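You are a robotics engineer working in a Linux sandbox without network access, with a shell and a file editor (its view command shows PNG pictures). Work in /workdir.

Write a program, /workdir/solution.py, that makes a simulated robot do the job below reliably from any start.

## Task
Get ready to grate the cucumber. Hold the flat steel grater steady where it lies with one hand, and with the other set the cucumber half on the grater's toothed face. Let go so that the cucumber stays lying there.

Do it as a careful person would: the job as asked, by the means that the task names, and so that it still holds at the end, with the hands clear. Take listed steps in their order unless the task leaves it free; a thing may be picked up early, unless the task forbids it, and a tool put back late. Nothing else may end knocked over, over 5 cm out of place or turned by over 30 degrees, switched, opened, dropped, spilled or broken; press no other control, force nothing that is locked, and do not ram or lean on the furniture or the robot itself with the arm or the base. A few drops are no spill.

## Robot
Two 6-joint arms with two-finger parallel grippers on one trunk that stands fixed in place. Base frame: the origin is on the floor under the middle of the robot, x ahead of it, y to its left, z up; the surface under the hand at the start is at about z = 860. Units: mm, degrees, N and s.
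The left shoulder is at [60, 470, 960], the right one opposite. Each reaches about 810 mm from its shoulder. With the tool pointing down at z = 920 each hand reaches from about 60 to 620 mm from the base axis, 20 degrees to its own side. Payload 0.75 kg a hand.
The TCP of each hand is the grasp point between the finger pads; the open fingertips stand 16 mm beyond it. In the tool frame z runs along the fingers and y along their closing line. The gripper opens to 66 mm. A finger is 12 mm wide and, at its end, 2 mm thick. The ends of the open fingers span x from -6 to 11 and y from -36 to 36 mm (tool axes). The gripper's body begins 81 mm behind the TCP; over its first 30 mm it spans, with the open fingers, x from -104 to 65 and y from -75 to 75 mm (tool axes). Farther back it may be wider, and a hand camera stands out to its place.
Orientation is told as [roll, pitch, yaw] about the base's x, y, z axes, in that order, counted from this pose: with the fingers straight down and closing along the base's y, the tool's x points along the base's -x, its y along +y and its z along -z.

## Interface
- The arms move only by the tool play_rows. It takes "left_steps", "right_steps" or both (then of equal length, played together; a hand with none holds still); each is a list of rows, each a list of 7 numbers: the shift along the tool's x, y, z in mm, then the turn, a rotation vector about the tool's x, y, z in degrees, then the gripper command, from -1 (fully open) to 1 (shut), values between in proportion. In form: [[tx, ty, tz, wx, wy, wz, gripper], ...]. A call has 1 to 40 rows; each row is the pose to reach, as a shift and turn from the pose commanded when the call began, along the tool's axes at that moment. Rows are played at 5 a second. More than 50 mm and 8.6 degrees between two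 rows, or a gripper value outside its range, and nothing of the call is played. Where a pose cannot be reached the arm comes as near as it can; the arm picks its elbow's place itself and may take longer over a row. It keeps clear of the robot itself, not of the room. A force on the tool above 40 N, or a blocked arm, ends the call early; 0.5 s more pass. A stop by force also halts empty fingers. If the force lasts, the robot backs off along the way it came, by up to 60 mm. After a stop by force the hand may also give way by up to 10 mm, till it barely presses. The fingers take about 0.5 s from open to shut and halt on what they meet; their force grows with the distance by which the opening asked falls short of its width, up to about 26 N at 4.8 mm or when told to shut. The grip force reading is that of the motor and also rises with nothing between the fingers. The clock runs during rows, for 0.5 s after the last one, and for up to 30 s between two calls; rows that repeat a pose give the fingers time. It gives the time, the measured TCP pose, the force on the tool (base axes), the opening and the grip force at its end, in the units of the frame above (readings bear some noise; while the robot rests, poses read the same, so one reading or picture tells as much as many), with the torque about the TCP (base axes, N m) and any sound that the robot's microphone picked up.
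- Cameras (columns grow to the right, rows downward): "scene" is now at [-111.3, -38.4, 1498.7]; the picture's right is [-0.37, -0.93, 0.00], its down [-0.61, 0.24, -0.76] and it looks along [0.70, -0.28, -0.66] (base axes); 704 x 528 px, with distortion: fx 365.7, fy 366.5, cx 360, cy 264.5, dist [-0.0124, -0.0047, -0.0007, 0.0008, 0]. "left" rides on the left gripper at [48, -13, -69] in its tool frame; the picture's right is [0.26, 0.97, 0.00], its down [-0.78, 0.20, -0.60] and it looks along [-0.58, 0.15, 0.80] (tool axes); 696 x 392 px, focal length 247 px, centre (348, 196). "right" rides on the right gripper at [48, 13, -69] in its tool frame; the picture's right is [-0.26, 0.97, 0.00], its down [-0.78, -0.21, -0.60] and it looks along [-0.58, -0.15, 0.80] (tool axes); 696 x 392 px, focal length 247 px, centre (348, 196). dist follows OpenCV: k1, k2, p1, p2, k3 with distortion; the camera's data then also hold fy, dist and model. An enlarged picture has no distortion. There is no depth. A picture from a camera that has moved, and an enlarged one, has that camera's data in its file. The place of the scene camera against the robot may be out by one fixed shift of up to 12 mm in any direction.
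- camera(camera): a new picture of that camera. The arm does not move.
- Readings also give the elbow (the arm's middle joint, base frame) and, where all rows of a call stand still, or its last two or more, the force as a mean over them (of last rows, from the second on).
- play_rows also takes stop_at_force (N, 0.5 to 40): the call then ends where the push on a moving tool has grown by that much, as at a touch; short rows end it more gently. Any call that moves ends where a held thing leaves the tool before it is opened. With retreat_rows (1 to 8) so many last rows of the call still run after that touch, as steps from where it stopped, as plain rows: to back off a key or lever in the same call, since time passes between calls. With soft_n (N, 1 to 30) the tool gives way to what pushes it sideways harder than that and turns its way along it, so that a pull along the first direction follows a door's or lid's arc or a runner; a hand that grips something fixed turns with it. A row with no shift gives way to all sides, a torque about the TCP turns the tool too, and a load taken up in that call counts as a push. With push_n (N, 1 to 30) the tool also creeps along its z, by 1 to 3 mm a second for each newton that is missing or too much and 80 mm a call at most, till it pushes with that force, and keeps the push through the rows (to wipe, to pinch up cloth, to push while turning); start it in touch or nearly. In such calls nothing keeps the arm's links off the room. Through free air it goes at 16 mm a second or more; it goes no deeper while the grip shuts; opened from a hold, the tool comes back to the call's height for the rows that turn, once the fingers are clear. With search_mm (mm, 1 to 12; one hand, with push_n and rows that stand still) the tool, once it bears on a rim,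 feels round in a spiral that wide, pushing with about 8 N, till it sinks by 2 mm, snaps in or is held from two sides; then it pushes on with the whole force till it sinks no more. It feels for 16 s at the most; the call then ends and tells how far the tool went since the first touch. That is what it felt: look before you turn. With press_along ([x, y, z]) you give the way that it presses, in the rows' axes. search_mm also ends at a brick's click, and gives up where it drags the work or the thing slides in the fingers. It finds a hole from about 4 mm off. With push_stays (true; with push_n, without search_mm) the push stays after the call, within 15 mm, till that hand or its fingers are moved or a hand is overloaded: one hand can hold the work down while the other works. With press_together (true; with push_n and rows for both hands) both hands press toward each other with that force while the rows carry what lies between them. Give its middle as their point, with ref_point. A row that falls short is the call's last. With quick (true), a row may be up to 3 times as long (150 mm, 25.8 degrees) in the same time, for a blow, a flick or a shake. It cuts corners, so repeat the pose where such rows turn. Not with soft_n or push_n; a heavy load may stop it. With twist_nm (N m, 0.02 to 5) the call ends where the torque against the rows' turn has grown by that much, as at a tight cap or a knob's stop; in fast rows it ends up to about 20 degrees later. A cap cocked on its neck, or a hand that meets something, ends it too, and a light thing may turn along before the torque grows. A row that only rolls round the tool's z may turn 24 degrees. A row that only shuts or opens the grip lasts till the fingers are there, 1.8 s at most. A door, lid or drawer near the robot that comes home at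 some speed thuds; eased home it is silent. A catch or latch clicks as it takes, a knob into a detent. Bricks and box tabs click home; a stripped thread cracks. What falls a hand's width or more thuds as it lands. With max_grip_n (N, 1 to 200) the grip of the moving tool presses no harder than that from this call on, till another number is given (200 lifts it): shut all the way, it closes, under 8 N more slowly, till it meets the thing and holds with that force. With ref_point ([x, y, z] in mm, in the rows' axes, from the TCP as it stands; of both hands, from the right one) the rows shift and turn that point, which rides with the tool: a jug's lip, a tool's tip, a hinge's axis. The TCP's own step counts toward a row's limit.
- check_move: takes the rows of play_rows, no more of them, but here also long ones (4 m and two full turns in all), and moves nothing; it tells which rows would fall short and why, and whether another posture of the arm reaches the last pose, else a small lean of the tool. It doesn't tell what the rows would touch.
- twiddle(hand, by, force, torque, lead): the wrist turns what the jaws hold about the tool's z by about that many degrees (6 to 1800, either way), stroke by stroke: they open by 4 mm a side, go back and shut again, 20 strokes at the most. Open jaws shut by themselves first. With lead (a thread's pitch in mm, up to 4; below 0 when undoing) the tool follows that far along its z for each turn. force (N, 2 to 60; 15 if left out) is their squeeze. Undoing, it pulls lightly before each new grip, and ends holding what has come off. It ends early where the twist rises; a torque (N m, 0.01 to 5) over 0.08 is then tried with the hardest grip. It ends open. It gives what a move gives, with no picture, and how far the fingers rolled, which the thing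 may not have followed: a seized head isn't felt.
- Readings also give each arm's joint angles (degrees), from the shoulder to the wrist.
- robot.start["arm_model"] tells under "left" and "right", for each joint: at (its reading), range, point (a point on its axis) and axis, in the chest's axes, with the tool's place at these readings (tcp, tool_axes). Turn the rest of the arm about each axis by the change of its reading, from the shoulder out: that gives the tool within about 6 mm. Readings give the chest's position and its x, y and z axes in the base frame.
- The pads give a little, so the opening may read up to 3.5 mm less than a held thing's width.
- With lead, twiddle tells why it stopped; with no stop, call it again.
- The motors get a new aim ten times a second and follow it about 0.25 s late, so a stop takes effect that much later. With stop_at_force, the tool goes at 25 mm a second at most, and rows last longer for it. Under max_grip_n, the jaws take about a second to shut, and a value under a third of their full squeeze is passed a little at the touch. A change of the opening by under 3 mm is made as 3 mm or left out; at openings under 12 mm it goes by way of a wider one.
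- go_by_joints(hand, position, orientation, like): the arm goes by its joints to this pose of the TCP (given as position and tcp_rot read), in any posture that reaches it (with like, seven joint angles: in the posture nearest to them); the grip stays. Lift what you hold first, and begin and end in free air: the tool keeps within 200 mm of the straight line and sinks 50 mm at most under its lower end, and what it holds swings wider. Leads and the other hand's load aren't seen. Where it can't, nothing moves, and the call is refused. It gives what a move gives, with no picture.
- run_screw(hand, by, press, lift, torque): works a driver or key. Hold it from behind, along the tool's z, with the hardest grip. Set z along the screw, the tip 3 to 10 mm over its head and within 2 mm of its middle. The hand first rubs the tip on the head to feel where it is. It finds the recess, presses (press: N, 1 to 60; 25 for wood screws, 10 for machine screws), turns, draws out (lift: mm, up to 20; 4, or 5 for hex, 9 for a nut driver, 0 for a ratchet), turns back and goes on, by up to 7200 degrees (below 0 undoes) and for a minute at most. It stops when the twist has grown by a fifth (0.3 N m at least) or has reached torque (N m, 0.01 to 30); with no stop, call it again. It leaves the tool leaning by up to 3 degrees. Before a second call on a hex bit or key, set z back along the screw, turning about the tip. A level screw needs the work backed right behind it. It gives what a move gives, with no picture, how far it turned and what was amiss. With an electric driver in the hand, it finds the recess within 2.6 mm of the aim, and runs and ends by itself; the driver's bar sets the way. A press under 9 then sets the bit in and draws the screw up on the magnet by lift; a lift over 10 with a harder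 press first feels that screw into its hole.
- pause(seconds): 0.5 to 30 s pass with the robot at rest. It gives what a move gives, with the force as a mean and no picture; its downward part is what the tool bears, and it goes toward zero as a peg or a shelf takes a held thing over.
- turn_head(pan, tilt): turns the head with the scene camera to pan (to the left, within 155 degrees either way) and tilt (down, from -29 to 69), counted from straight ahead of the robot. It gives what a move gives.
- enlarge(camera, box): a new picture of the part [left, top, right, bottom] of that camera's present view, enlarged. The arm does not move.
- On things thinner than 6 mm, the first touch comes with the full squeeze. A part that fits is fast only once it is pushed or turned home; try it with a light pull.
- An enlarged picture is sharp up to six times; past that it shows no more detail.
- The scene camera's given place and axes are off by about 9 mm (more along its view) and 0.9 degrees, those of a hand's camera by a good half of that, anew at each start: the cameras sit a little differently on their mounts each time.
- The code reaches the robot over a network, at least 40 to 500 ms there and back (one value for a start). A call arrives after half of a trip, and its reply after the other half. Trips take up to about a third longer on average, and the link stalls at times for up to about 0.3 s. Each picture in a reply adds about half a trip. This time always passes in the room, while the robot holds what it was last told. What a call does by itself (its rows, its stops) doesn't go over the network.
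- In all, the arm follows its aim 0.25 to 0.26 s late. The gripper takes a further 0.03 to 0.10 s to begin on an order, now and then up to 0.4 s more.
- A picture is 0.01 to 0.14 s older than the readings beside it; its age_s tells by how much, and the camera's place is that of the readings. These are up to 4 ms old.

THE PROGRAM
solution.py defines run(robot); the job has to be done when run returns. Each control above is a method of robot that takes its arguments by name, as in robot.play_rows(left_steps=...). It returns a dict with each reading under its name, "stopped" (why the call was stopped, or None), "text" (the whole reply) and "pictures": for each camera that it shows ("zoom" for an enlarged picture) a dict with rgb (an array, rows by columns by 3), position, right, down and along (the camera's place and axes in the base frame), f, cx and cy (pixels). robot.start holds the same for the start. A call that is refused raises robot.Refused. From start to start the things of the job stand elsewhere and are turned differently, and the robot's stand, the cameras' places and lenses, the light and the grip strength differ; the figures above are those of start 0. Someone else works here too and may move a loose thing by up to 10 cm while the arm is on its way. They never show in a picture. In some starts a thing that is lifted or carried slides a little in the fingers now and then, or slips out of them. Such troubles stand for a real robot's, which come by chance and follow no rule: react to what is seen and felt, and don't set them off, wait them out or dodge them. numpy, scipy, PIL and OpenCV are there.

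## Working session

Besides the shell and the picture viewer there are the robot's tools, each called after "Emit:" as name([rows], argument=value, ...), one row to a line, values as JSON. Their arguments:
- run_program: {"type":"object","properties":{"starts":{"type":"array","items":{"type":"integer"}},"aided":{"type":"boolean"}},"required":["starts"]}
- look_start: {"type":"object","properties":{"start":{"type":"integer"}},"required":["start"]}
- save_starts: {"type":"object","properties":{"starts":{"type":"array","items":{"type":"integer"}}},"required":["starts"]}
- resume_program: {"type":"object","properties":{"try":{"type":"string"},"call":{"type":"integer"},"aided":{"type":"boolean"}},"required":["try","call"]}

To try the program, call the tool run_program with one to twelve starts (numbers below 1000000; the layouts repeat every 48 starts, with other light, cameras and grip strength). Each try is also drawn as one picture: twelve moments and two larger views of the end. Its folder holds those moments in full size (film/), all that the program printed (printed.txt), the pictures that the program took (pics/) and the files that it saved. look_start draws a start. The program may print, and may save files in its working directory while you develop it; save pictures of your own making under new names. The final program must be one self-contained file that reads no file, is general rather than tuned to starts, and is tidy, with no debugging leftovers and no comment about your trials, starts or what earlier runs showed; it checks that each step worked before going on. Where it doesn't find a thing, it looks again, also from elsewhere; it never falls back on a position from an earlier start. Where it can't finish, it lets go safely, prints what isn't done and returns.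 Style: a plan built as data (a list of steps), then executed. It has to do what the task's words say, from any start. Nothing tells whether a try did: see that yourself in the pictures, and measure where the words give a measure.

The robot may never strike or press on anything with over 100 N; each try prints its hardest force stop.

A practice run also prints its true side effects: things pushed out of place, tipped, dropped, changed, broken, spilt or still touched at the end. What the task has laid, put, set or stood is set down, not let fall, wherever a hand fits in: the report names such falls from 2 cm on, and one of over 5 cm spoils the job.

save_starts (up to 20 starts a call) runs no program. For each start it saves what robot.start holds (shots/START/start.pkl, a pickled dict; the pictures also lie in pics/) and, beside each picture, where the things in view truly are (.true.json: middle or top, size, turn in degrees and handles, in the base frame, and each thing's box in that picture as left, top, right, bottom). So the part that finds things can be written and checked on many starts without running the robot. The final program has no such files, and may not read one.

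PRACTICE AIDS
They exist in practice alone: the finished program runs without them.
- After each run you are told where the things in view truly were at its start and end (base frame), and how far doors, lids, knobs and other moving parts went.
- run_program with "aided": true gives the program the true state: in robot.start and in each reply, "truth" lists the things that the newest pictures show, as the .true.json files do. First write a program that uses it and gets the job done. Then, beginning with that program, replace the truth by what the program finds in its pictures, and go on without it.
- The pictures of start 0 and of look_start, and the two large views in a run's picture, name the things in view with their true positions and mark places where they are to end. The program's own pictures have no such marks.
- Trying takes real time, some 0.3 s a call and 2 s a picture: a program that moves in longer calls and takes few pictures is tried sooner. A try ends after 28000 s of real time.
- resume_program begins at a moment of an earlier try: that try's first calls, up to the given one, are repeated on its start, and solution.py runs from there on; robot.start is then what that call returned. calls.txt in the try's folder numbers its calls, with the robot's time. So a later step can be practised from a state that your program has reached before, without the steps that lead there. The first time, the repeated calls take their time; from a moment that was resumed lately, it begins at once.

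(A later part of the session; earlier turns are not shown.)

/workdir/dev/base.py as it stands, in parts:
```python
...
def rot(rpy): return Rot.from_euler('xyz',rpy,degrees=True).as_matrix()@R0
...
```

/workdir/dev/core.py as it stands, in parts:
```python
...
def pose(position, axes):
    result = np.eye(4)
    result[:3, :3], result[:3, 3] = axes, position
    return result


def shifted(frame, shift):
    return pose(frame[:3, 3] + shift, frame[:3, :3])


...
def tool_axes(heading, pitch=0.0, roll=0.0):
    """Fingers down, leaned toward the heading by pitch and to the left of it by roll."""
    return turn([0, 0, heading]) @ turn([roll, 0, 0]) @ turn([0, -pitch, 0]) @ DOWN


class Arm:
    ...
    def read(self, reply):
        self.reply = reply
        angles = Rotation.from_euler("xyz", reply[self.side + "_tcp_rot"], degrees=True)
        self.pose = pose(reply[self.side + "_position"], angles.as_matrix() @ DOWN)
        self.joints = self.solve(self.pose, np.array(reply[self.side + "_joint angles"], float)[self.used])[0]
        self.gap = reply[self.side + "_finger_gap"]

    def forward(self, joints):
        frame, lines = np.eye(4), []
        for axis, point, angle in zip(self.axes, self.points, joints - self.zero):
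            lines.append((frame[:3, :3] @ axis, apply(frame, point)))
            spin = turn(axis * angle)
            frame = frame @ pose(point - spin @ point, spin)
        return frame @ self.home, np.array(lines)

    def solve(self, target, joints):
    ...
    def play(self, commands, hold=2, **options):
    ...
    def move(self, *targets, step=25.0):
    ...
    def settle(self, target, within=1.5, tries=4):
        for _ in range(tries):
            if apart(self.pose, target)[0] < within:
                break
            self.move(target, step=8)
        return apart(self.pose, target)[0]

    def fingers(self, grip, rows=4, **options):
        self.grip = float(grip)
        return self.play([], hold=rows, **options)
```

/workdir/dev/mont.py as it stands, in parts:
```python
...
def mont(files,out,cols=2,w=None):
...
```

```bash
cd /workdir; cut -c1-150 runs/005_start35/printed.txt | sed 's/grater.*//' | head -92
```

```text
  mv [ 300.  330. 1080.] [-2.1  1.6  0. ] rot 0.9 q [ 29.6 -16.1 103.2   0.9  92.5  29.5] F [11.0, -7.4, 3.3]
TRUE [440.0, -265.0, 879.0] -40.0 3 [857.0, 902.0] rel face [ -36. -228.    5.] 
  mv [ 430.3 -256.9  983.2] [1.2 0.9 0.3] rot 0.2 q [ 41.2  11.4  93.7 -26.   72.6  88.4] F [2.9, 1.2, 6.7]
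  mv [ 440. -265.  921.] [-0.5  1.2  1.6] [ 0.7 -0.2 -0.8] rot 0.4 q [ 39.4  15.7 100.3 -28.   62.   92.5] F [1.4, 2.9, 5.9]
  mv [ 440. -265.  886.] [ 1.2 -1.7  0.8] [-2.   1.4 -3.1] [ 0.2 -1.3 -2.7] [0.6 0.2 0.7] rot 0.3 q [ 39.5  18.8 102.9 -29.8  57.1  95.7] F [8.3, 7.8,
gap 36.0 23.9
  mv [ 440. -265.  946.] [-0.1 -1.1  0.3] rot 0.2 q [ 39.3  13.7  97.8 -26.9  66.3  89.9] F [-1.8, 0.6, -11.0]
TRUE [440.0, -265.0, 939.0] -40.0 3 [917.0, 962.0] rel face [ -36. -228.   65.] 
  mv [476. -37. 947.] [ 3.2  0.3 -1.2] rot 0.5 q [ 52.4  43.3  48.6 -20.6  73.7  55.7] F [-18.5, -24.3, -6.2]
  mv [476. -37. 917.] [0.3 1.  1.3] [-1.2  0.4 -1.6] [-0.2 -0.4 -3.2] [-0.7 -1.5 -3.2] rot 0.5 q [ 52.6  43.1  55.1 -21.4  67.9  58.2] F [2.5, 3.3, -5
TRUE [477.0, -35.0, 908.0] 0.0 4 [885.0, 931.0] rel face [ 1.  2. 34.] 
   down 8 [-0.1 -0.3 10.9] [13.2, 18.2, 1.7]
TRUE [477.0, -34.0, 907.0] 0.0 4 [883.0, 931.0] rel face [ 1.  3. 33.] 
released at heading 0
TRUE [483.0, -33.0, 893.0] 0.0 1 [871.0, 914.0] rel face [ 7.  4. 19.] 
  mv [ 463.1  -37.4 1007.4] [ -0.2   1.3 -11.7] rot 1.1 q [ 53.8  41.1  43.2 -20.4  81.6  54.1] F [-0.6, -1.9, -8.2]
TRUE [483.0, -33.0, 893.0] 0.0 1 [871.0, 914.0] rel face [ 7.  4. 19.] 
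TRUE [483.0, -33.0, 893.0] 0.0 1 [871.0, 914.0] rel face [ 7.  4. 19.] 
TRUE [483.0, -33.0, 893.0] 0.0 1 [871.0, 914.0] rel face [ 7.  4. 19.] 
  mv [470.3 -33.  997.2] [-2.7 -1.2  1.9] rot 0.1 q [ 53.4  41.9  41.1 -20.   82.   53.6] F [-10.9, -11.7, -1.8]
  mv [483. -33. 935.] [ 0.3  0.8 -4.9] [ 0.5 -1.4 -5.5] [-0.7  0.2 -1.3] rot 0.3 q [ 52.3  44.7  48.3 -20.4  72.3  55.8] F [20.2, 27.2, 2.7]
  mv [483. -33. 900.] [-0.6 -1.  -2.3] [-0.1 -0.6 -3.2] [1.3 0.3 5.7] [-0.8  1.6  7.3] rot 0.6 q [ 52.5  45.2  52.6 -21.4  67.3  58.4] F [-10.5, -14.8
gap 36.4 24.2
  mv [483. -33. 960.] [-0.2  0.5 -0.6] rot 0.4 q [ 52.4  44.5  44.  -20.4  76.3  54.8] F [-1.1, -1.0, -9.5]
TRUE [485.0, -28.0, 945.0] -1.0 2 [923.0, 967.0] rel face [ 9.  9. 71.] 
  mv [476. -37. 947.] [-1.7 -0.9 -5.2] rot 0.6 q [48.8 35.6 63.2 -9.2 58.2 21.6] F [16.3, 18.2, -0.8]
  mv [476. -37. 917.] [ 0.2 -1.1  1.7] [ 0.6 -1.3 -0.7] [ 1.2  0.5 -0.5] rot 0.4 q [ 48.8  36.9  66.1 -10.   53.3  23.2] F [-10.6, -13.5, -1.7]
TRUE [479.0, -31.0, 903.0] 28.0 2 [882.0, 925.0] rel face [ 3.  6. 29.] 
   down 8 [ 2.9  2.4 13.5] [-7.3, -9.8, 1.7]
TRUE [481.0, -28.0, 903.0] 28.0 2 [881.0, 924.0] rel face [ 5.  9. 29.] 
released at heading 30
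TRUE [488.0, -40.0, 892.0] 25.0 39 [863.0, 921.0] rel face [12. -3. 18.] 
  mv [ 468.3  -40.3 1012.6] [0.  0.7 4.3] rot 0.1 q [49.3 31.8 56.  -9.  67.3 21. ] F [0.1, -1.0, -8.8]
TRUE [488.0, -40.0, 892.0] 25.0 39 [863.0, 921.0] rel face [12. -3. 18.] 
TRUE [488.0, -40.0, 892.0] 25.0 39 [863.0, 921.0] rel face [12. -3. 18.] 
TRUE [488.0, -40.0, 892.0] 25.0 39 [863.0, 921.0] rel face [12. -3. 18.] 
  mv [476.5 -45.4 996.2] [ 2.  -1.4 -0.6] rot 0.3 q [ 48.7  34.   55.7 -10.8  67.6  25.9] F [-14.0, -13.4, -3.8]
  mv [488. -40. 934.] [0.5 1.  2.3] [-0.1 -0.2 -1. ] rot 0.2 q [ 48.3  38.   60.8 -11.2  58.5  27. ] F [-2.9, -1.2, 3.7]
  mv [488. -40. 899.] [ 0.6 -1.1  1.7] [ 0.2 -0.5 -0.5] rot 0.2 q [ 48.2  39.6  64.6 -11.9  53.2  28.5] F [2.1, 1.7, 4.8]
gap 36.5 22.9
  mv [488. -40. 959.] [-0.6  0.6 -1.2] rot 0.1 q [ 48.4  37.3  57.2 -10.8  62.7  26.4] F [-0.7, -1.0, -8.9]
TRUE [486.0, -35.0, 953.0] 25.0 37 [924.0, 982.0] rel face [10.  2. 79.] 
  mv [476. -37. 947.] [-0.9 -0.3 -0.5] rot 0.2 q [46.5 34.5 64.4 -0.9 56.2  1.7] F [18.5, 20.3, 0.3]
  mv [476. -37. 917.] [ 0.6  0.1 -0.1] rot 0.1 q [46.3 36.1 67.2 -0.6 51.8  1.4] F [2.5, 3.3, 5.8]
TRUE [476.0, -33.0, 912.0] 45.0 37 [883.0, 941.0] rel face [ 0.  4. 38.] 
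   down 8 [1.1 0.5 7.8] [2.5, 4.2, 5.8]
   down 4 [ 0.7 -0.1  2.6] [0.9, 2.8, 4.9]
   down 0 [1.  0.  0.1] [3.0, 3.7, 6.0]
   down -4 [ 1.7  0.6 -3.6] [2.6, 1.7, 6.2]
   down -8 [ 1.9  1.  -4.6] [3.2, 4.0, 8.3]
TRUE [477.0, -32.0, 893.0] 45.0 37 [863.0, 923.0] rel face [ 1.  5. 19.] 
released at heading 45
TRUE [487.0, -42.0, 892.0] 42.0 76 [867.0, 917.0] rel face [11. -5. 18.] 
  mv [468.  -46.5 988.6] [ 0.1 -0.8  0.4] rot 0.3 q [46.2 30.6 62.8 -0.5 61.8  1.5] F [-0.5, 0.0, -9.5]
TRUE [487.0, -42.0, 892.0] 42.0 76 [867.0, 917.0] rel face [11. -5. 18.] 
TRUE [487.0, -42.0, 892.0] 42.0 76 [867.0, 917.0] rel face [11. -5. 18.] 
TRUE [487.0, -42.0, 892.0] 42.0 76 [867.0, 917.0] rel face [11. -5. 18.] 
  mv [477.6 -50.5 996.2] [-0.8 -0.3  3.4] rot 0.5 q [45.7 31.  60.3 -1.7 63.3  3.9] F [-17.3, -18.0, -6.5]
  mv [487. -42. 934.] [ 0.6 -0.1 -2. ] [ 0.  -1.  -2.5] [1.9 0.8 4.4] [ 1.2 -0.2  0.6] rot 0.2 q [45.5 36.1 63.8 -1.9 54.9  4.1] F [19.7, 19.6, 1.4]
  mv [487. -42. 899.] [ 0.6 -0.1  0.3] rot 0.3 q [45.5 37.9 67.6 -2.  49.5  4.7] F [3.4, 2.8, 5.5]
gap 37.0 23.9
  mv [487. -42. 959.] [-0.3  0.1 -2.1] rot 0.4 q [45.7 35.6 60.3 -1.9 59.6  4.3] F [-1.0, -1.1, -10.0]
TRUE [484.0, -40.0, 951.0] 42.0 76 [926.0, 976.0] rel face [ 8. -3. 77.] 
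  mv [476. -37. 947.] [ 1.1  0.2 -2.5] rot 0.3 q [ 43.8  35.7  62.5   8.2  58.1 -19.3] F [3.8, 3.3, 5.3]
  mv [476. -37. 917.] [-0.3 -2.1 -3. ] [-0.5 -1.2 -3.8] [-0.3  1.3 -0.3] rot 0.2 q [ 44.   36.8  66.1   8.5  53.4 -19.8] F [-0.3, -0.6, -10.1]
TRUE [474.0, -34.0, 911.0] 60.0 75 [886.0, 937.0] rel face [-2.  3. 37.] 
   down 8 [ 1.3  3.2 16.4] [15.1, 14.5, -1.3]
TRUE [476.0, -32.0, 913.0] 60.0 75 [887.0, 939.0] rel face [ 0.  5. 39.] 
released at heading 60
TRUE [491.0, -41.0, 892.0] 55.0 126 [862.0, 922.0] rel face [15. -4. 18.] 
  mv [ 471.3  -44.7 1016.3] [-1.   0.5  1.4] rot 0.4 q [ 43.7  31.2  56.7   7.7  67.1 -18.1] F [0.7, 1.3, -7.7]
TRUE [492.0, -41.0, 892.0] 55.0 130 [862.0, 921.0] rel face [16. -4. 18.] 
TRUE [492.0, -41.0, 892.0] 55.0 130 [862.0, 921.0] rel face [16. -4. 18.] 
TRUE [492.0, -41.0, 892.0] 55.0 130 [862.0, 921.0] rel face [16. -4. 18.] 
  mv [484.7 -51.4 996.2] [ 1.6 -0.4 -2. ] rot 0.4 q [ 42.7  33.6  56.5   5.7  65.9 -13.5] F [-5.4, -3.8, 2.1]
  mv [492. -41. 934.] [2.6 0.7 4.2] [-1.5  1.9 -0.6] [-1.1  1.3 -1. ] [ 0.9 -0.1 -0.5] rot 0.1 q [ 43.1  37.5  61.5   6.1  56.5 -14.3] F [-16.3, -14.6
  mv [492. -41. 899.] [ 1.  -1.4  2. ] [ 0.2 -1.3 -1.5] [-0.5 -0.3 -1.5] [0.  0.8 1.3] rot 0.1 q [ 43.2  39.3  64.9   6.4  51.7 -14.7] F [-17.4, -17.2
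gap 37.4 23.8
  mv [492. -41. 959.] [ 0.5 -0.8 -2.5] rot 0.5 q [ 43.2  37.1  57.8   5.4  61.3 -13.6] F [-0.6, -2.4, -9.4]
TRUE [490.0, -41.0, 948.0] 55.0 130 [918.0, 978.0] rel face [14. -4. 74.] 
  mv [476. -37. 947.] [-0.5  0.8 -2.2] rot 0.2 q [ 40.1  41.4  52.4  19.9  70.5 -54. ] F [-22.4, -18.0, -6.2]
  mv [476. -37. 917.] [ 0.6  0.4 -1.3] rot 0.2 q [ 40.   42.6  55.7  20.4  66.5 -55.6] F [3.3, 3.6, 5.4]
TRUE [477.0, -37.0, 907.0] 89.0 129 [877.0, 937.0] rel face [ 1.  0. 33.] 
   down 8 [0.  0.  6.9] [3.6, 3.5, 5.9]
   down 4 [ 0.1 -0.2  3.5] [3.2, 3.8, 6.0]
   down 0 [0.6 0.8 1.6] [2.9, 3.1, 7.7]
   down -4 [1.3 0.9 0.1] [11.0, 8.8, 11.0]
   down -8 [1.9 1.3 0. ] [8.9, 5.6, 12.4]
TRUE [478.0, -36.0, 893.0] 89.0 128 [860.0, 925.0] rel face [ 2.  1. 19.] 
released at heading 90
TRUE [491.0, -36.0, 892.0] 86.0 166 [863.0, 920.0] rel face [15.  1. 18.] 
  mv [477.2 -50.4 991.2] [-0.5 -0.5  3.1] rot 0.6 q [ 39.   38.2  48.7  19.1  76.7 -52.6] F [-2.7, -1.3, -8.3]
```

```bash
cd /workdir/dev; python3 -c "
import pickle; from mont import mont
L=pickle.load(open('../runs/005_start35/log.pkl','rb'))
ims=[(t,r['pictures']['right']['rgb']) for t,r,*_ in L]
print(len(ims),[t for t,_ in ims[:10]])
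mont([ims[k][1] for k in (0,1,2,4,5,6,8,23,24,25,26,41)],'v.png',3,600)
"
```

```text
54 ['hover', 'near', 'at', 'shut', 'lift', 'over', 'down', 'open', 'after', 'hover']
```

View /workdir/dev/v.png

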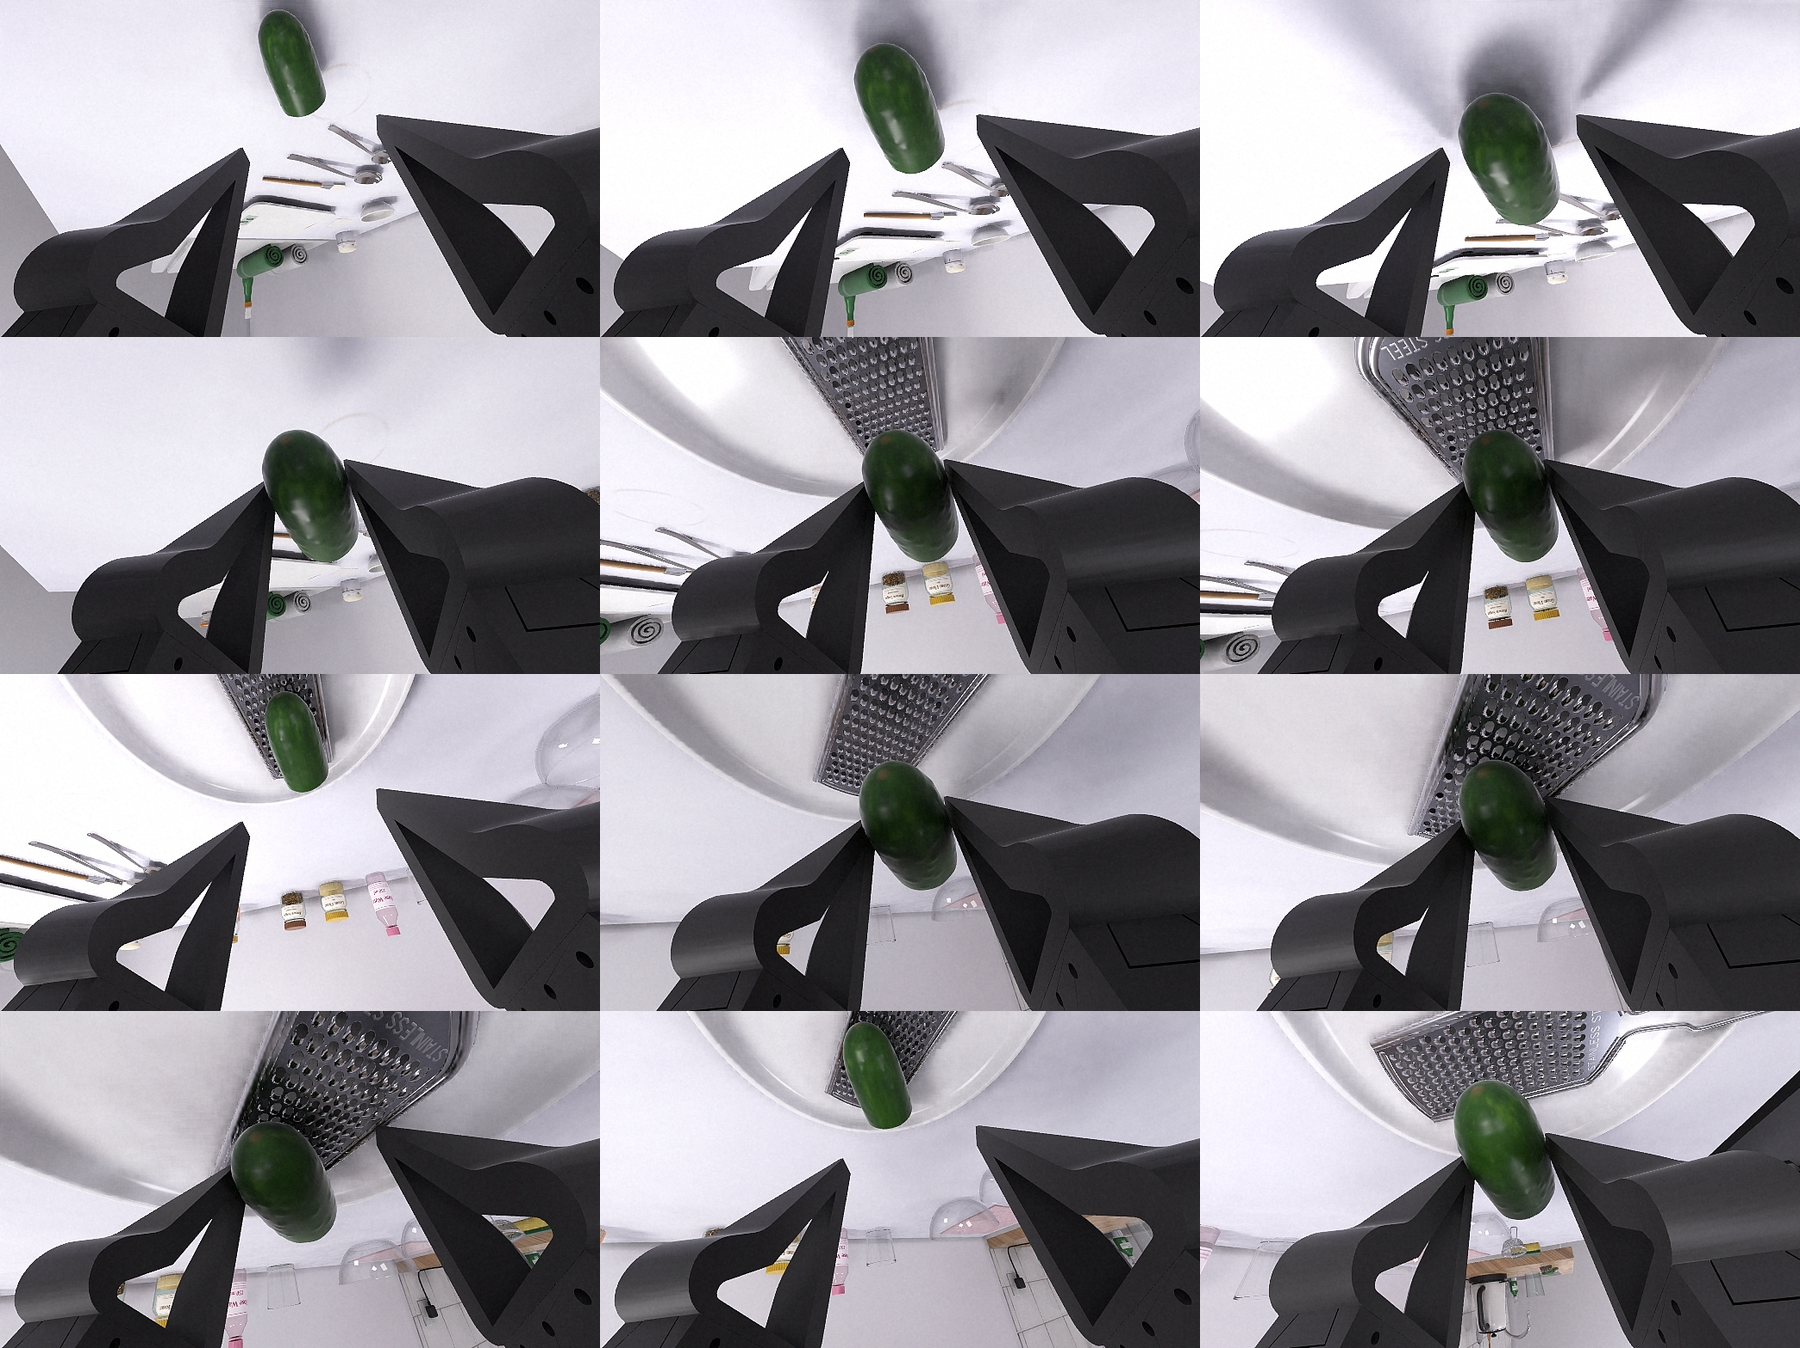

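```bash
cd /workdir/dev; python3 -c "
from base import *
np.set_printoptions(precision=2,suppress=True,linewidth=200)
for i in range(0,36):
    s=pickle.load(open(f'../shots/{i}/start.pkl','rb'))
    o=[]
    for h in ('right',):
        p=s['pictures'][h]; R=rot(s[h+'_tcp_rot']); t=np.array(s[h+'_position'])
        o+=[(R.T@(p['position']-t)).round(0),R.T@p['along'],p['f'],p['cx'],p['cy'],p.get('dist'),p['rgb'].shape[:2]]
    q=s['pictures']['scene']; l=s['pictures']['left']
    if i<14 or i==35: print(i,*o,'| L',l['f'],'| S',q['f'],q.get('dist'),q.get('model'),q['rgb'].shape[:2])
    else: print(i,o[0],o[2],l['f'],q['f'],q.get('model'),p.get('model'),end=' ; ')
"; python3 -c "
import pickle; from mont import mont
S=[pickle.load(open(f'../shots/{i}/start.pkl','rb')) for i in (1,2,3,9,14,23,29,31,32,20,8,16)]
mont([s['pictures']['right']['rgb'] for s in S],'v.png',3,560)
"
```

```text
0 [ 47.  13. -69.] [-0.58 -0.15  0.8 ] 247.4 348.0 196.0 None (392, 696) | L 247.4 | S 365.7 [-0.01 -0.   -0.    0.    0.  ] radial (528, 704)
1 [ 48.  12. -69.] [-0.58 -0.15  0.8 ] 247.4 348.0 196.0 None (392, 696) | L 247.4 | S 330.6 [-0.01 -0.   -0.    0.    0.  ] radial (528, 704)
2 [ 47.  13. -69.] [-0.58 -0.15  0.8 ] 247.4 348.0 196.0 None (392, 696) | L 247.4 | S 372.3 [-0.01 -0.   -0.    0.    0.  ] radial (528, 704)
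3 [ 47.  13. -69.] [-0.58 -0.15  0.8 ] 247.4 348.0 196.0 None (392, 696) | L 247.4 | S 354.5 [-0.01 -0.   -0.    0.    0.  ] radial (528, 704)
4 [ 47.  13. -69.] [-0.58 -0.15  0.8 ] 247.4 348.0 196.0 None (392, 696) | L 247.4 | S 364.0 [-0.01 -0.   -0.    0.    0.  ] radial (528, 704)
5 [ 47.  13. -69.] [-0.58 -0.15  0.8 ] 247.4 348.0 196.0 None (392, 696) | L 247.4 | S 316.7 [-0.01 -0.   -0.    0.    0.  ] radial (528, 704)
6 [ 47.  12. -69.] [-0.58 -0.15  0.8 ] 247.4 348.0 196.0 None (392, 696) | L 247.4 | S 339.6 [-0.01 -0.   -0.    0.    0.  ] radial (528, 704)
7 [ 47.  13. -69.] [-0.58 -0.15  0.8 ] 247.4 348.0 196.0 None (392, 696) | L 247.4 | S 324.6 [-0.01 -0.   -0.    0.    0.  ] radial (528, 704)
8 [ 47.  13. -69.] [-0.58 -0.15  0.8 ] 247.4 348.0 196.0 None (392, 696) | L 247.4 | S 302.8 [-0.01 -0.   -0.    0.    0.  ] radial (528, 704)
9 [ 47.  12. -69.] [-0.58 -0.15  0.8 ] 247.4 348.0 196.0 None (392, 696) | L 247.4 | S 312.1 [-0.01 -0.   -0.    0.    0.  ] radial (528, 704)
10 [ 48.  13. -69.] [-0.58 -0.15  0.8 ] 247.4 348.0 196.0 None (392, 696) | L 247.4 | S 304.9 [-0.01 -0.   -0.    0.    0.  ] radial (528, 704)
11 [ 48.  12. -69.] [-0.58 -0.15  0.8 ] 247.4 348.0 196.0 None (392, 696) | L 247.4 | S 339.7 [-0.01 -0.   -0.    0.    0.  ] radial (528, 704)
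12 [ 47.  13. -69.] [-0.58 -0.15  0.8 ] 247.4 348.0 196.0 None (392, 696) | L 247.4 | S 318.8 [-0.01 -0.   -0.    0.    0.  ] radial (528, 704)
13 [ 48.  12. -69.] [-0.58 -0.15  0.8 ] 247.4 348.0 196.0 None (392, 696) | L 247.4 | S 375.1 [-0.01 -0.   -0.    0.    0.  ] radial (528, 704)
14 [ 47.  12. -69.] 247.4 247.4 370.8 radial None ; 15 [ 48.  13. -69.] 247.4 247.4 384.3 radial None ; 16 [ 47.  12. -69.] 247.4 247.4 356.2 radial None ; 17 [ 48.  12. -69.] 247.4 247.4 328.4 radial None ; 18 [ 47.  12. -69.] 247.4 247.4 361.6 radial None ; 19 [ 48.  13. -69.] 247.4 247.4 295.8 radial None ; 20 [ 48.  13. -69.] 247.4 247.4 306.9 radial None ; 21 [ 47.  13. -69.] 247.4 247.4 337.0 radial None ; 22 [ 48.  13. -69.] 247.4 247.4 365.0 radial None ; 23 [ 49.  13. -69.] 247.4 247.4 309.0 radial None ; 24 [ 48.  13. -69.] 247.4 247.4 314.2 radial None ; 25 [ 49.  13. -69.] 247.4 247.4 358.4 radial None ; 26 [ 48.  13. -69.] 247.4 247.4 328.7 radial None ; 27 [ 48.  12. -69.] 247.4 247.4 330.2 radial None ; 28 [ 48.  12. -69.] 247.4 247.4 292.2 radial None ; 29 [ 48.  13. -69.] 247.4 247.4 376.3 radial None ; 30 [ 49.  13. -69.] 247.4 247.4 319.5 radial None ; 31 [ 47.  12. -69.] 247.4 247.4 290.4 radial None ; 32 [ 48.  13. -69.] 247.4 247.4 334.4 radial None ; 33 [ 49.  13. -69.] 247.4 247.4 337.9 radial None ; 34 [ 47.  13. -69.] 247.4 247.4 377.8 radial None ; 35 [ 48.  12. -69.] [-0.58 -0.15  0.8 ] 247.4 348.0 196.0 None (392, 696) | L 247.4 | S 386.1 [-0.01 -0.   -0.    0.    0.  ] radial (528, 704)
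```

View /workdir/dev/v.png

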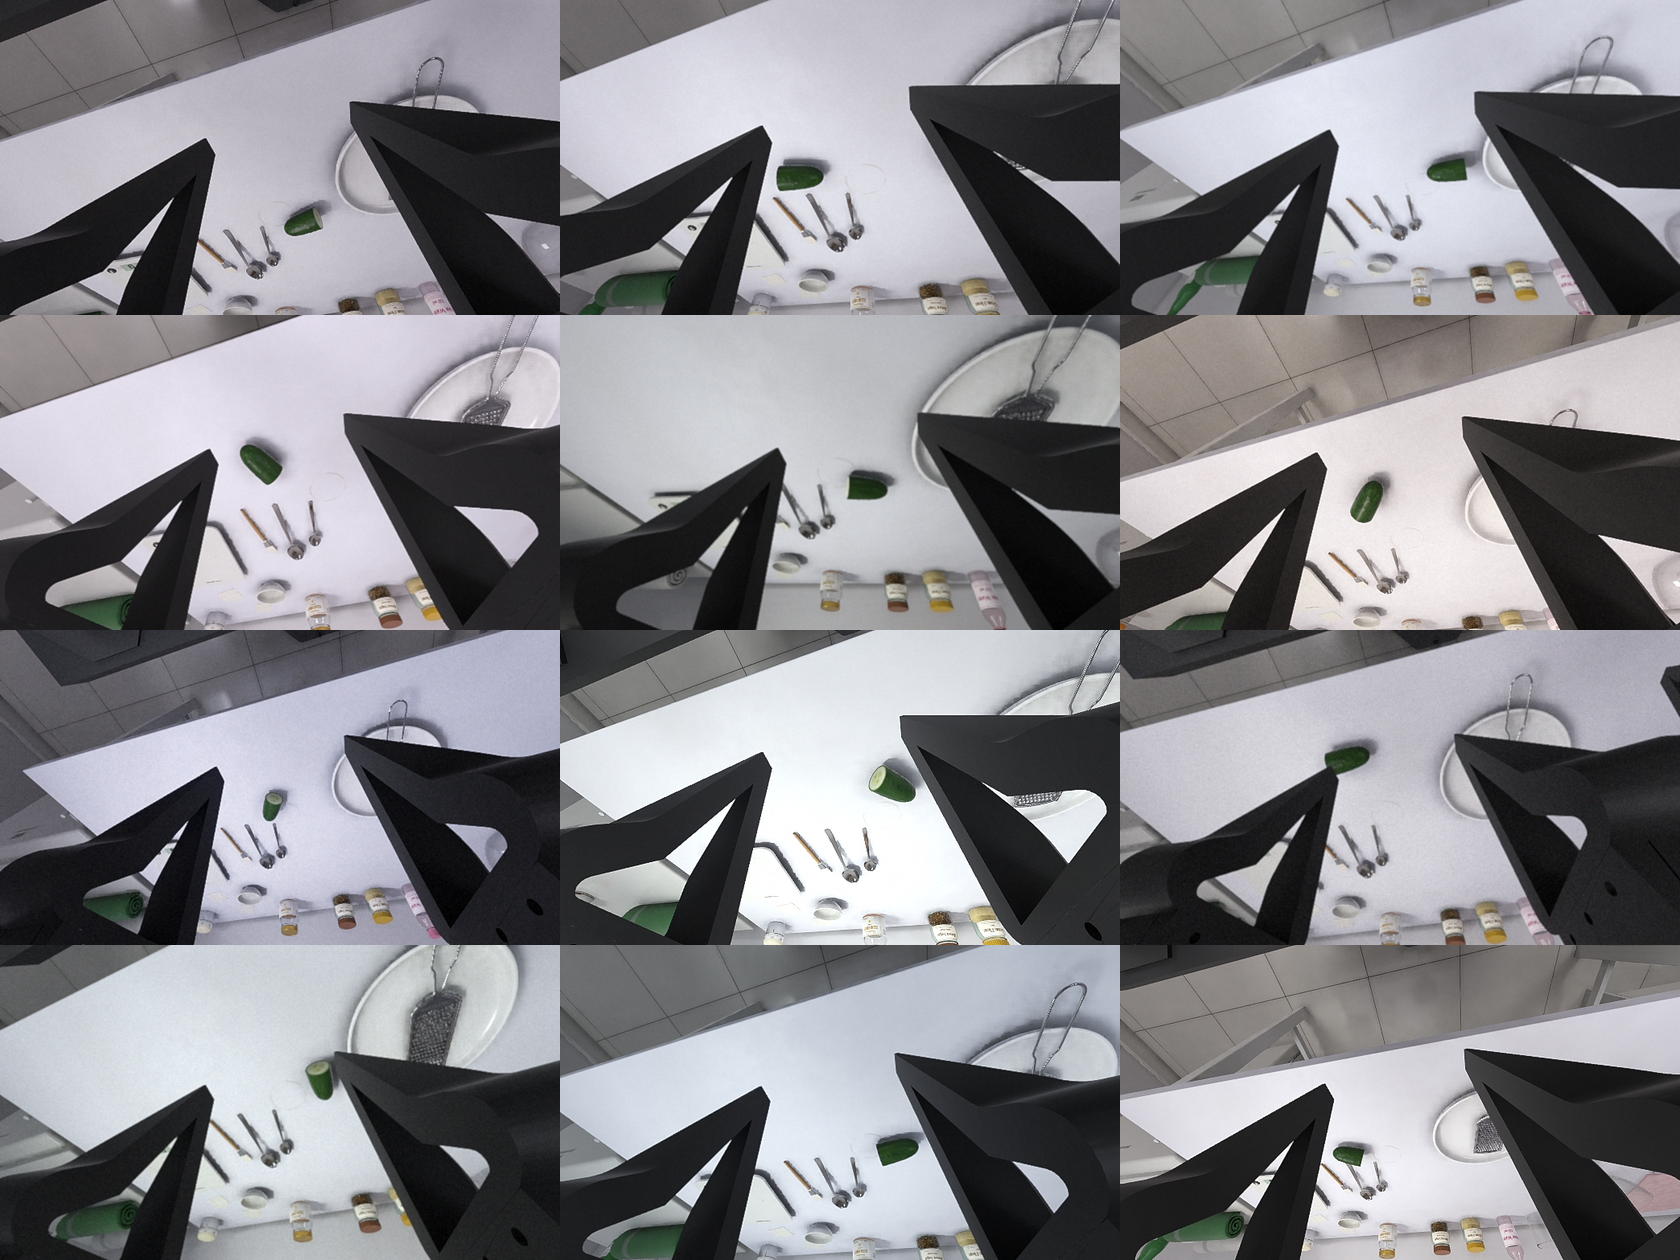

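```bash
cd /workdir/dev; cat > reach.py <<'E'
from core import *
import pickle
np.set_printoptions(precision=1,suppress=True,linewidth=200)
class F: start=pickle.load(open('../shots/1/start.pkl','rb'))
R=Arm(F,'right'); L=Arm(F,'left')
for e in (2,10,15,20,25,30,35,40,50):
    q=np.array([0,50,e,0,60,0.]); f,l=R.forward(q); print(e,np.linalg.norm(l[4,1]-l[1,1]).round(1),end='; ')
print()
for pl in [(450,-50),(450,50),(500,0),(500,50),(550,0),(550,50),(450,150)]:
    face=np.array([pl[0]+20,pl[1]+11,900]); out=[]
    for hd in (0,20,35,50):
        for pitch in range(0,75,2):
            q,ok=R.solve(pose(face,tool_axes(hd,pitch)),np.array([45,50,45,0,50,0.]))
            if ok and q[2]>33: out.append(f'h{hd}:p{pitch}'); break
        else: out.append(f'h{hd}:--')
    h=np.array([pl[0]-34-124.5+28,pl[1]+13,892]); o2=[]
    for pitch in (15,30,45):
      for roll in range(0,-50,-2):
        q,ok=L.solve(pose(h,tool_axes(0,pitch,roll)),np.array([55,45,55,0,60,55.]))
        q2,ok2=L.solve(pose(h+[-20,0,70],tool_axes(0,pitch,roll)),np.array([55,45,55,0,60,55.]))
        if ok and q[2]>35 and ok2 and q2[2]>33: o2.append(f'p{pitch}:r{roll} e{q[2]:.0f}'); break
    print(pl,out,'left',o2)
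E
python3 reach.py
cat > exp2.py <<'E'
import pickle
np.set_printoptions(precision=1,suppress=True,linewidth=200)
def thing(rep,n):
    return [x for x in rep['truth'] if x['name']==n][0]
LOG=[]
def snap(robot,arm,tag,cam=None):
    r=robot.camera(camera=cam or arm.side); LOG.append((tag,r,arm.pose.copy(),arm.joints.copy(),arm.gap)); return r
def run(robot):
    L,R=Arm(robot,'left'),Arm(robot,'right')
    L.move(pose([300,330,1080],tool_axes(0)))
    g=np.array(thing(robot.start,'grater')['centre']); face=g+[55,0,-4]
    def tr(tag):
        c=thing(R.reply,'cucumber half'); print(f"{tag}:{(np.array(c['centre'])-face).astype(int).tolist()} y{c['yaw']:.0f} r{c['tilt']}",end=' | ')
    def wait(s): R.read(robot.pause(seconds=s))
    pitch=32
    rep=robot.start
    for k,(hd,mode) in enumerate([(45,0),(45,1),(60,0),(90,0),(30,0),(90,1),(60,1),(45,2),(90,2),(20,0)]):
        c=thing(rep,'cucumber half'); y=c['yaw']; c=np.array(c['centre'])
        h=(y-45+90)%180-90+45
        A=tool_axes(h,pitch); G=pose(c+[0,0,7],A)
        R.move(shifted(G,[0,0,70]-30*A[:,2])); snap(robot,R,'hover')
        R.move(shifted(G,[0,0,35]),G,step=8); R.settle(G,2.5,2)
        R.fingers(1); w=R.gap
        R.move(shifted(G,[0,0,50]),step=10)
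        P=pose(face+[0,0,26],tool_axes(hd,pitch))
        R.move(shifted(P,[0,0,45]-30*P[:3,2])); snap(robot,R,'over')
        R.move(shifted(P,[0,0,35]),shifted(P,[0,0,10]),step=8)
        print(); print('heading',hd,'mode',mode,'gap',w,end=' ')
        zs=[]
        for i in range(8):
            z0=R.pose[2,3]; R.play([shifted(R.command,[0,0,-4])]); zs.append(round(z0-R.pose[2,3],1))
            if i>0 and zs[-1]<1.5: break
        print(zs,R.reply['right_force']); tr('down')
        if mode==1:
            R.play([shifted(R.command,[0,0,6])]); tr('eased')
        for gap in ([w+5,w+9,w+14,w+20] if mode<2 else [w+6]):
            R.fingers(1-gap/33); tr(f'gap{R.gap:.0f}'); wait(1.5); tr('w')
        R.move(shifted(R.pose,[0,0,25]),step=3); tr('up')
        R.move(shifted(R.pose,[0,0,45]-30*R.pose[:3,2]),step=10); R.fingers(-1); wait(4); tr('end')
        rep=snap(robot,R,'after')
    pickle.dump(LOG,open('log.pkl','wb'))
E
cat core.py exp2.py > ../solution.py
```

```text
2 603.9; 10 605.8; 15 605.5; 20 604.1; 25 601.5; 30 597.8; 35 592.9; 40 586.9; 50 571.5; 
(450, -50) ['h0:p8', 'h20:p6', 'h35:p6', 'h50:p6'] left ['p15:r0 e55', 'p30:r0 e64', 'p45:r0 e71']
(450, 50) ['h0:p50', 'h20:p32', 'h35:p28', 'h50:p28'] left ['p15:r0 e88', 'p30:r0 e95', 'p45:r0 e101']
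(500, 0) ['h0:p40', 'h20:p28', 'h35:p26', 'h50:p26'] left ['p15:r0 e65', 'p30:r0 e75', 'p45:r0 e83']
(500, 50) ['h0:--', 'h20:p44', 'h35:p38', 'h50:p36'] left ['p15:r0 e81', 'p30:r0 e90', 'p45:r0 e96']
(550, 0) ['h0:p56', 'h20:p40', 'h35:p36', 'h50:p36'] left ['p15:r0 e54', 'p30:r0 e67', 'p45:r0 e76']
(550, 50) ['h0:--', 'h20:p56', 'h35:p50', 'h50:p48'] left ['p15:r0 e71', 'p30:r0 e82', 'p45:r0 e90']
(450, 150) ['h0:--', 'h20:--', 'h35:p62', 'h50:p56'] left ['p15:r0 e111', 'p30:r0 e118', 'p45:r0 e124']
```

Emit:
run_program(starts=[20], aided=true)

```text
start 20: the program ran to its end; ended at 487 s after 237 calls; force stops 0; side effects: none; picture: runs/006_start20/film.png
truly, at the start (base frame, mm): grater middle [416.0, -36.0, 878.0], turned -90.0 degrees; cucumber half middle [491.0, -212.0, 879.0], turned -179.0 degrees; plate middle [450.0, -50.0, 871.0], turned -90.0 degrees; small glass bowl middle [590.0, 250.0, 884.0], turned -90.0 degrees; teaspoon middle [600.0, -325.0, 867.0], turned -6.0 degrees; spoon middle [610.0, -385.0, 869.0], turned 3.0 degrees; mask brush middle [591.0, -446.0, 864.0], turned 8.0 degrees
truly, at the end (base frame, mm): grater middle [409.0, -34.0, 878.0], turned -90.0 degrees; cucumber half middle [466.0, -29.0, 893.0], turned -159.0 degrees; plate middle [450.0, -50.0, 871.0], turned -90.0 degrees; small glass bowl middle [590.0, 250.0, 884.0], turned -90.0 degrees; teaspoon middle [600.0, -325.0, 867.0], turned -6.0 degrees; tea strainer middle [580.0, 450.0, 884.0], turned 75.0 degrees; spoon middle [610.0, -385.0, 869.0], turned 3.0 degrees; large glass bowl middle [750.0, 285.0, 895.0], turned -90.0 degrees
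 90 mode 0 gap 35.0 [np.float64(4.3), np.float64(2.2), np.float64(0.1)] [0.7, 0.7, 7.5]
down:[0, 2, 19] y-89 r37 | gap40:[0, 1, 19] y-88 r42 | w:[0, 1, 19] y-88 r42 | gap44:[0, 1, 19] y-88 r42 | w:[0, 1, 19] y-88 r42 | gap49:[0, 1, 19] y-88 r42 | w:[0, 1, 19] y-88 r42 | gap55:[0, 1, 19] y-88 r42 | w:[0, 1, 19] y-88 r42 | up:[0, 1, 19] y-88 r42 | end:[0, 1, 19] y-88 r42 | 
heading 30 mode 0 gap 35.0 [np.float64(4.4), np.float64(4.6), np.float64(0.8)] [3.1, 2.9, 7.3]
down:[-5, 5, 22] y-149 r44 | gap40:[-3, 6, 19] y-148 r40 | w:[-3, 6, 19] y-148 r40 | gap44:[-3, 6, 19] y-148 r40 | w:[-3, 6, 19] y-148 r40 | gap49:[-3, 6, 19] y-148 r40 | w:[-3, 6, 19] y-148 r40 | gap55:[-3, 6, 19] y-148 r40 | w:[-3, 6, 19] y-148 r40 | up:[-3, 6, 19] y-148 r40 | end:[-3, 6, 19] y-148 r40 | 
heading 90 mode 1 gap 35.4 [np.float64(4.8), np.float64(0.4)] [3.6, 0.4, 7.7]
down:[-1, 3, 19] y-91 r36 | eased:[-1, 4, 19] y-91 r36 | gap40:[-1, 1, 19] y-90 r42 | w:[-1, 1, 19] y-90 r42 | gap44:[-1, 1, 19] y-90 r42 | w:[-1, 1, 19] y-90 r42 | gap49:[-1, 1, 19] y-90 r42 | w:[-1, 1, 19] y-90 r42 | gap55:[-1, 1, 19] y-90 r42 | w:[-1, 1, 19] y-90 r42 | up:[-1, 1, 19] y-90 r42 | end:[-1, 1, 19] y-90 r42 | 
heading 60 mode 1 gap 34.6 [np.float64(6.2), np.float64(0.7)] [0.9, 1.7, 5.5]
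down:[-3, 3, 27] y-120 r43 | eased:[-4, 3, 26] y-120 r43 | gap40:[-3, 4, 19] y-119 r41 | w:[-3, 4, 19] y-119 r41 | gap43:[-3, 4, 19] y-119 r41 | w:[-3, 4, 19] y-119 r41 | gap48:[-3, 4, 19] y-119 r41 | w:[-3, 4, 19] y-119 r41 | gap54:[-3, 4, 19] y-119 r41 | w:[-3, 4, 19] y-119 r41 | up:[-3, 4, 19] y-119 r41 | end:[-3, 4, 19] y-119 r41 | 
heading 45 mode 2 gap 35.2 [np.float64(4.6), np.float64(5.0), np.float64(1.4)] [1.7, 2.3, 7.6]
down:[-5, 6, 20] y-133 r41 | gap41:[-5, 6, 19] y-133 r41 | w:[-5, 6, 19] y-133 r41 | up:[-5, 6, 19] y-133 r41 | end:[-5, 6, 19] y-133 r41 | 
heading 90 mode 2 gap 35.2 [np.float64(3.9), np.float64(4.2), np.float64(3.1), np.float64(0.1)] [3.8, 1.7, 9.8]
down:[0, 2, 19] y-89 r37 | gap41:[1, 0, 19] y-90 r45 | w:[0, 0, 19] y-90 r44 | up:[0, 0, 19] y-90 r42 | end:[0, 0, 19] y-90 r42 | 
heading 20 mode 0 gap 34.7 [np.float64(3.6), np.float64(3.7), np.float64(3.9), np.float64(0.5)] [0.7, 0.5, 7.7]
down:[-5, 6, 21] y-158 r43 | gap40:[-5, 7, 19] y-159 r40 | w:[-5, 7, 19] y-159 r40 | gap44:[-5, 7, 19] y-159 r40 | w:[-5, 7, 19] y-159 r40 | gap49:[-5, 7, 19] y-159 r40 | w:[-5, 7, 19] y-159 r40 | gap55:[-5, 7, 19] y-159 r40 | w:[-5, 7, 19] y-159 r40 | up:[-5, 7, 19] y-159 r40 | end:[-5, 7, 19] y-159 r40 |
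```

```bash
cd /workdir; sed 's/np.float64//g' runs/006_start20/printed.txt | head -10
```

```text
heading 45 mode 0 gap 35.8 [(3.1), (3.9), (2.5), (0.4)] [2.1, 2.6, 7.6]
down:[2, 8, 20] y-135 r5 | gap41:[3, 8, 19] y-135 r7 | w:[3, 8, 19] y-135 r7 | gap45:[3, 8, 19] y-135 r7 | w:[3, 8, 19] y-135 r7 | gap50:[3, 8, 19] y-135 r7 | w:[3, 8, 19] y-135 r7 | gap56:[2, 9, 19] y-135 r7 | w:[2, 9, 19] y-135 r7 | up:[2, 9, 19] y-135 r7 | end:[2, 9, 19] y-135 r7 | 
heading 45 mode 1 gap 35.2 [(5.3), (4.0), (3.5), (0.1)] [-1.2, 0.3, 8.4]
down:[-1, 5, 20] y-134 r6 | eased:[-1, 5, 20] y-134 r6 | gap40:[0, 4, 19] y-134 r12 | w:[0, 4, 19] y-134 r12 | gap44:[1, 3, 19] y-133 r17 | w:[1, 2, 19] y-133 r17 | gap49:[3, 1, 19] y-133 r23 | w:[3, 1, 19] y-133 r23 | gap55:[3, 1, 19] y-133 r23 | w:[3, 1, 19] y-133 r23 | up:[3, 1, 19] y-133 r23 | end:[3, 1, 19] y-133 r23 | 
heading 60 mode 0 gap 35.2 [(3.4), (3.5), (0.2)] [4.6, 2.8, 9.0]
down:[-3, 4, 19] y-119 r21 | gap40:[-2, 3, 19] y-119 r29 | w:[-2, 3, 19] y-119 r28 | gap44:[-1, 2, 19] y-119 r34 | w:[0, 2, 19] y-120 r36 | gap49:[1, 2, 19] y-120 r41 | w:[1, 2, 19] y-120 r41 | gap55:[1, 2, 19] y-120 r41 | w:[1, 2, 19] y-120 r41 | up:[1, 2, 19] y-120 r41 | end:[1, 2, 19] y-120 r41 | 
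heading 90 mode 0 gap 35.0 [(4.3), (2.2), (0.1)] [0.7, 0.7, 7.5]
down:[0, 2, 19] y-89 r37 | gap40:[0, 1, 19] y-88 r42 | w:[0, 1, 19] y-88 r42 | gap44:[0, 1, 19] y-88 r42 | w:[0, 1, 19] y-88 r42 | gap49:[0, 1, 19] y-88 r42 | w:[0, 1, 19] y-88 r42 | gap55:[0, 1, 19] y-88 r42 | w:[0, 1, 19] y-88 r42 | up:[0, 1, 19] y-88 r42 | end:[0, 1, 19] y-88 r42 | 
heading 30 mode 0 gap 35.0 [(4.4), (4.6), (0.8)] [3.1, 2.9, 7.3]
```

```bash
cd /workdir/dev; cat > exp3.py <<'E'
import pickle
LOG=[]
def run(robot):
    L,R=Arm(robot,'left'),Arm(robot,'right')
    L.move(pose([300,400,1080],tool_axes(0)))
    robot.turn_head(pan=-15,tilt=42)
    def zoom(X,half,tag):
        p=robot.camera(camera='scene')['pictures']['scene']; d=np.array(X)-p['position']
        u=np.array([p['cx']+p['f']*d@p['right']/(d@p['along']),p['cy']+p['f']*d@p['down']/(d@p['along'])])
        LOG.append((tag,robot.enlarge(camera='scene',box=[int(u[0]-half),int(u[1]-half*.75),int(u[0]+half),int(u[1]+half*.75)]),R.pose.copy()))
    for hd,pi,ro in [(75,0,0),(75,0,45),(-15,45,0),(50,48,0)]:
        T=pose([400,-120,1020],tool_axes(hd,pi,ro)); R.move(T); zoom(T[:3,3]-70*T[:3,2],105,'hand')
    c=[x for x in robot.start['truth'] if x['name']=='cucumber half'][0]
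    T=pose(np.array(c['centre'])+[0,45,110],tool_axes(c['yaw']+90+180*0 if False else 8,-8)); 
    T=pose(np.array(c['centre'])+[0,0,70],tool_axes(8,0)); R.move(T)
    LOG.append(('side',robot.camera(camera='right'),R.pose.copy()))
    LOG.append(('sidez',robot.enlarge(camera='right',box=[230,0,490,195]),R.pose.copy()))
    R.move(pose([280,-450,1080],tool_axes(0)))
    zoom(c['centre'],45,'cuc')
    pickle.dump(LOG,open('log.pkl','wb'))
E
cat core.py exp3.py > ../solution.py
```

```text
(no output)
```

Emit:
run_program(starts=[4], aided=true)

```text
start 4: the program ran to its end; ended at 27 s after 19 calls; force stops 0; side effects: none; picture: runs/007_start4/film.png
truly, at the start (base frame, mm): grater middle [416.0, 13.0, 878.0], turned -90.0 degrees; cucumber half middle [339.0, -281.0, 879.0], turned -82.0 degrees; plate middle [450.0, 0.0, 871.0], turned -90.0 degrees; teaspoon middle [600.0, -275.0, 867.0], turned -6.0 degrees; spoon middle [610.0, -335.0, 869.0], turned 3.0 degrees; mask brush middle [590.0, -396.0, 864.0], turned 8.0 degrees; small glass bowl middle [590.0, 300.0, 884.0], turned -90.0 degrees
truly, at the end (base frame, mm): grater middle [416.0, 13.0, 878.0], turned -90.0 degrees; cucumber half middle [339.0, -281.0, 879.0], turned -82.0 degrees; kitchen scale tare button middle [540.0, -609.0, 879.0], slid to -0.0 (shut 0.0, open 2.0); small glass bowl middle [590.0, 300.0, 884.0], turned -90.0 degrees; tea strainer middle [580.0, 500.0, 884.0], turned 75.0 degrees; mask brush middle [590.0, -396.0, 864.0], turned 8.0 degrees; kitchen scale middle [630.0, -560.0, 869.0], turned -94.0 degrees; spoon middle [610.0, -335.0, 869.0], turned 3.0 degrees; teaspoon middle [600.0, -275.0, 867.0], turned -6.0 degrees
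truly, parts that move: kitchen scale tare button slides from 0 (shut) to 2 (open) mm: -0 at the start, -0 to -0 on the way, -0 at the end
!! no ik right [ 400. -120. 1020.] [ 33.31098494  56.43820208  17.02683168  44.12407817 126.
 -19.2758683 ]
```

```bash
cd /workdir/dev; python3 -c "
import pickle,glob; from mont import mont
L=pickle.load(open(glob.glob('../runs/*_start4/log.pkl')[0],'rb'))
mont([list(r['pictures'].values())[0]['rgb'] for t,r,_ in L if t!='side'],'v.png',3,600)
"
```

```text
(no output)
```

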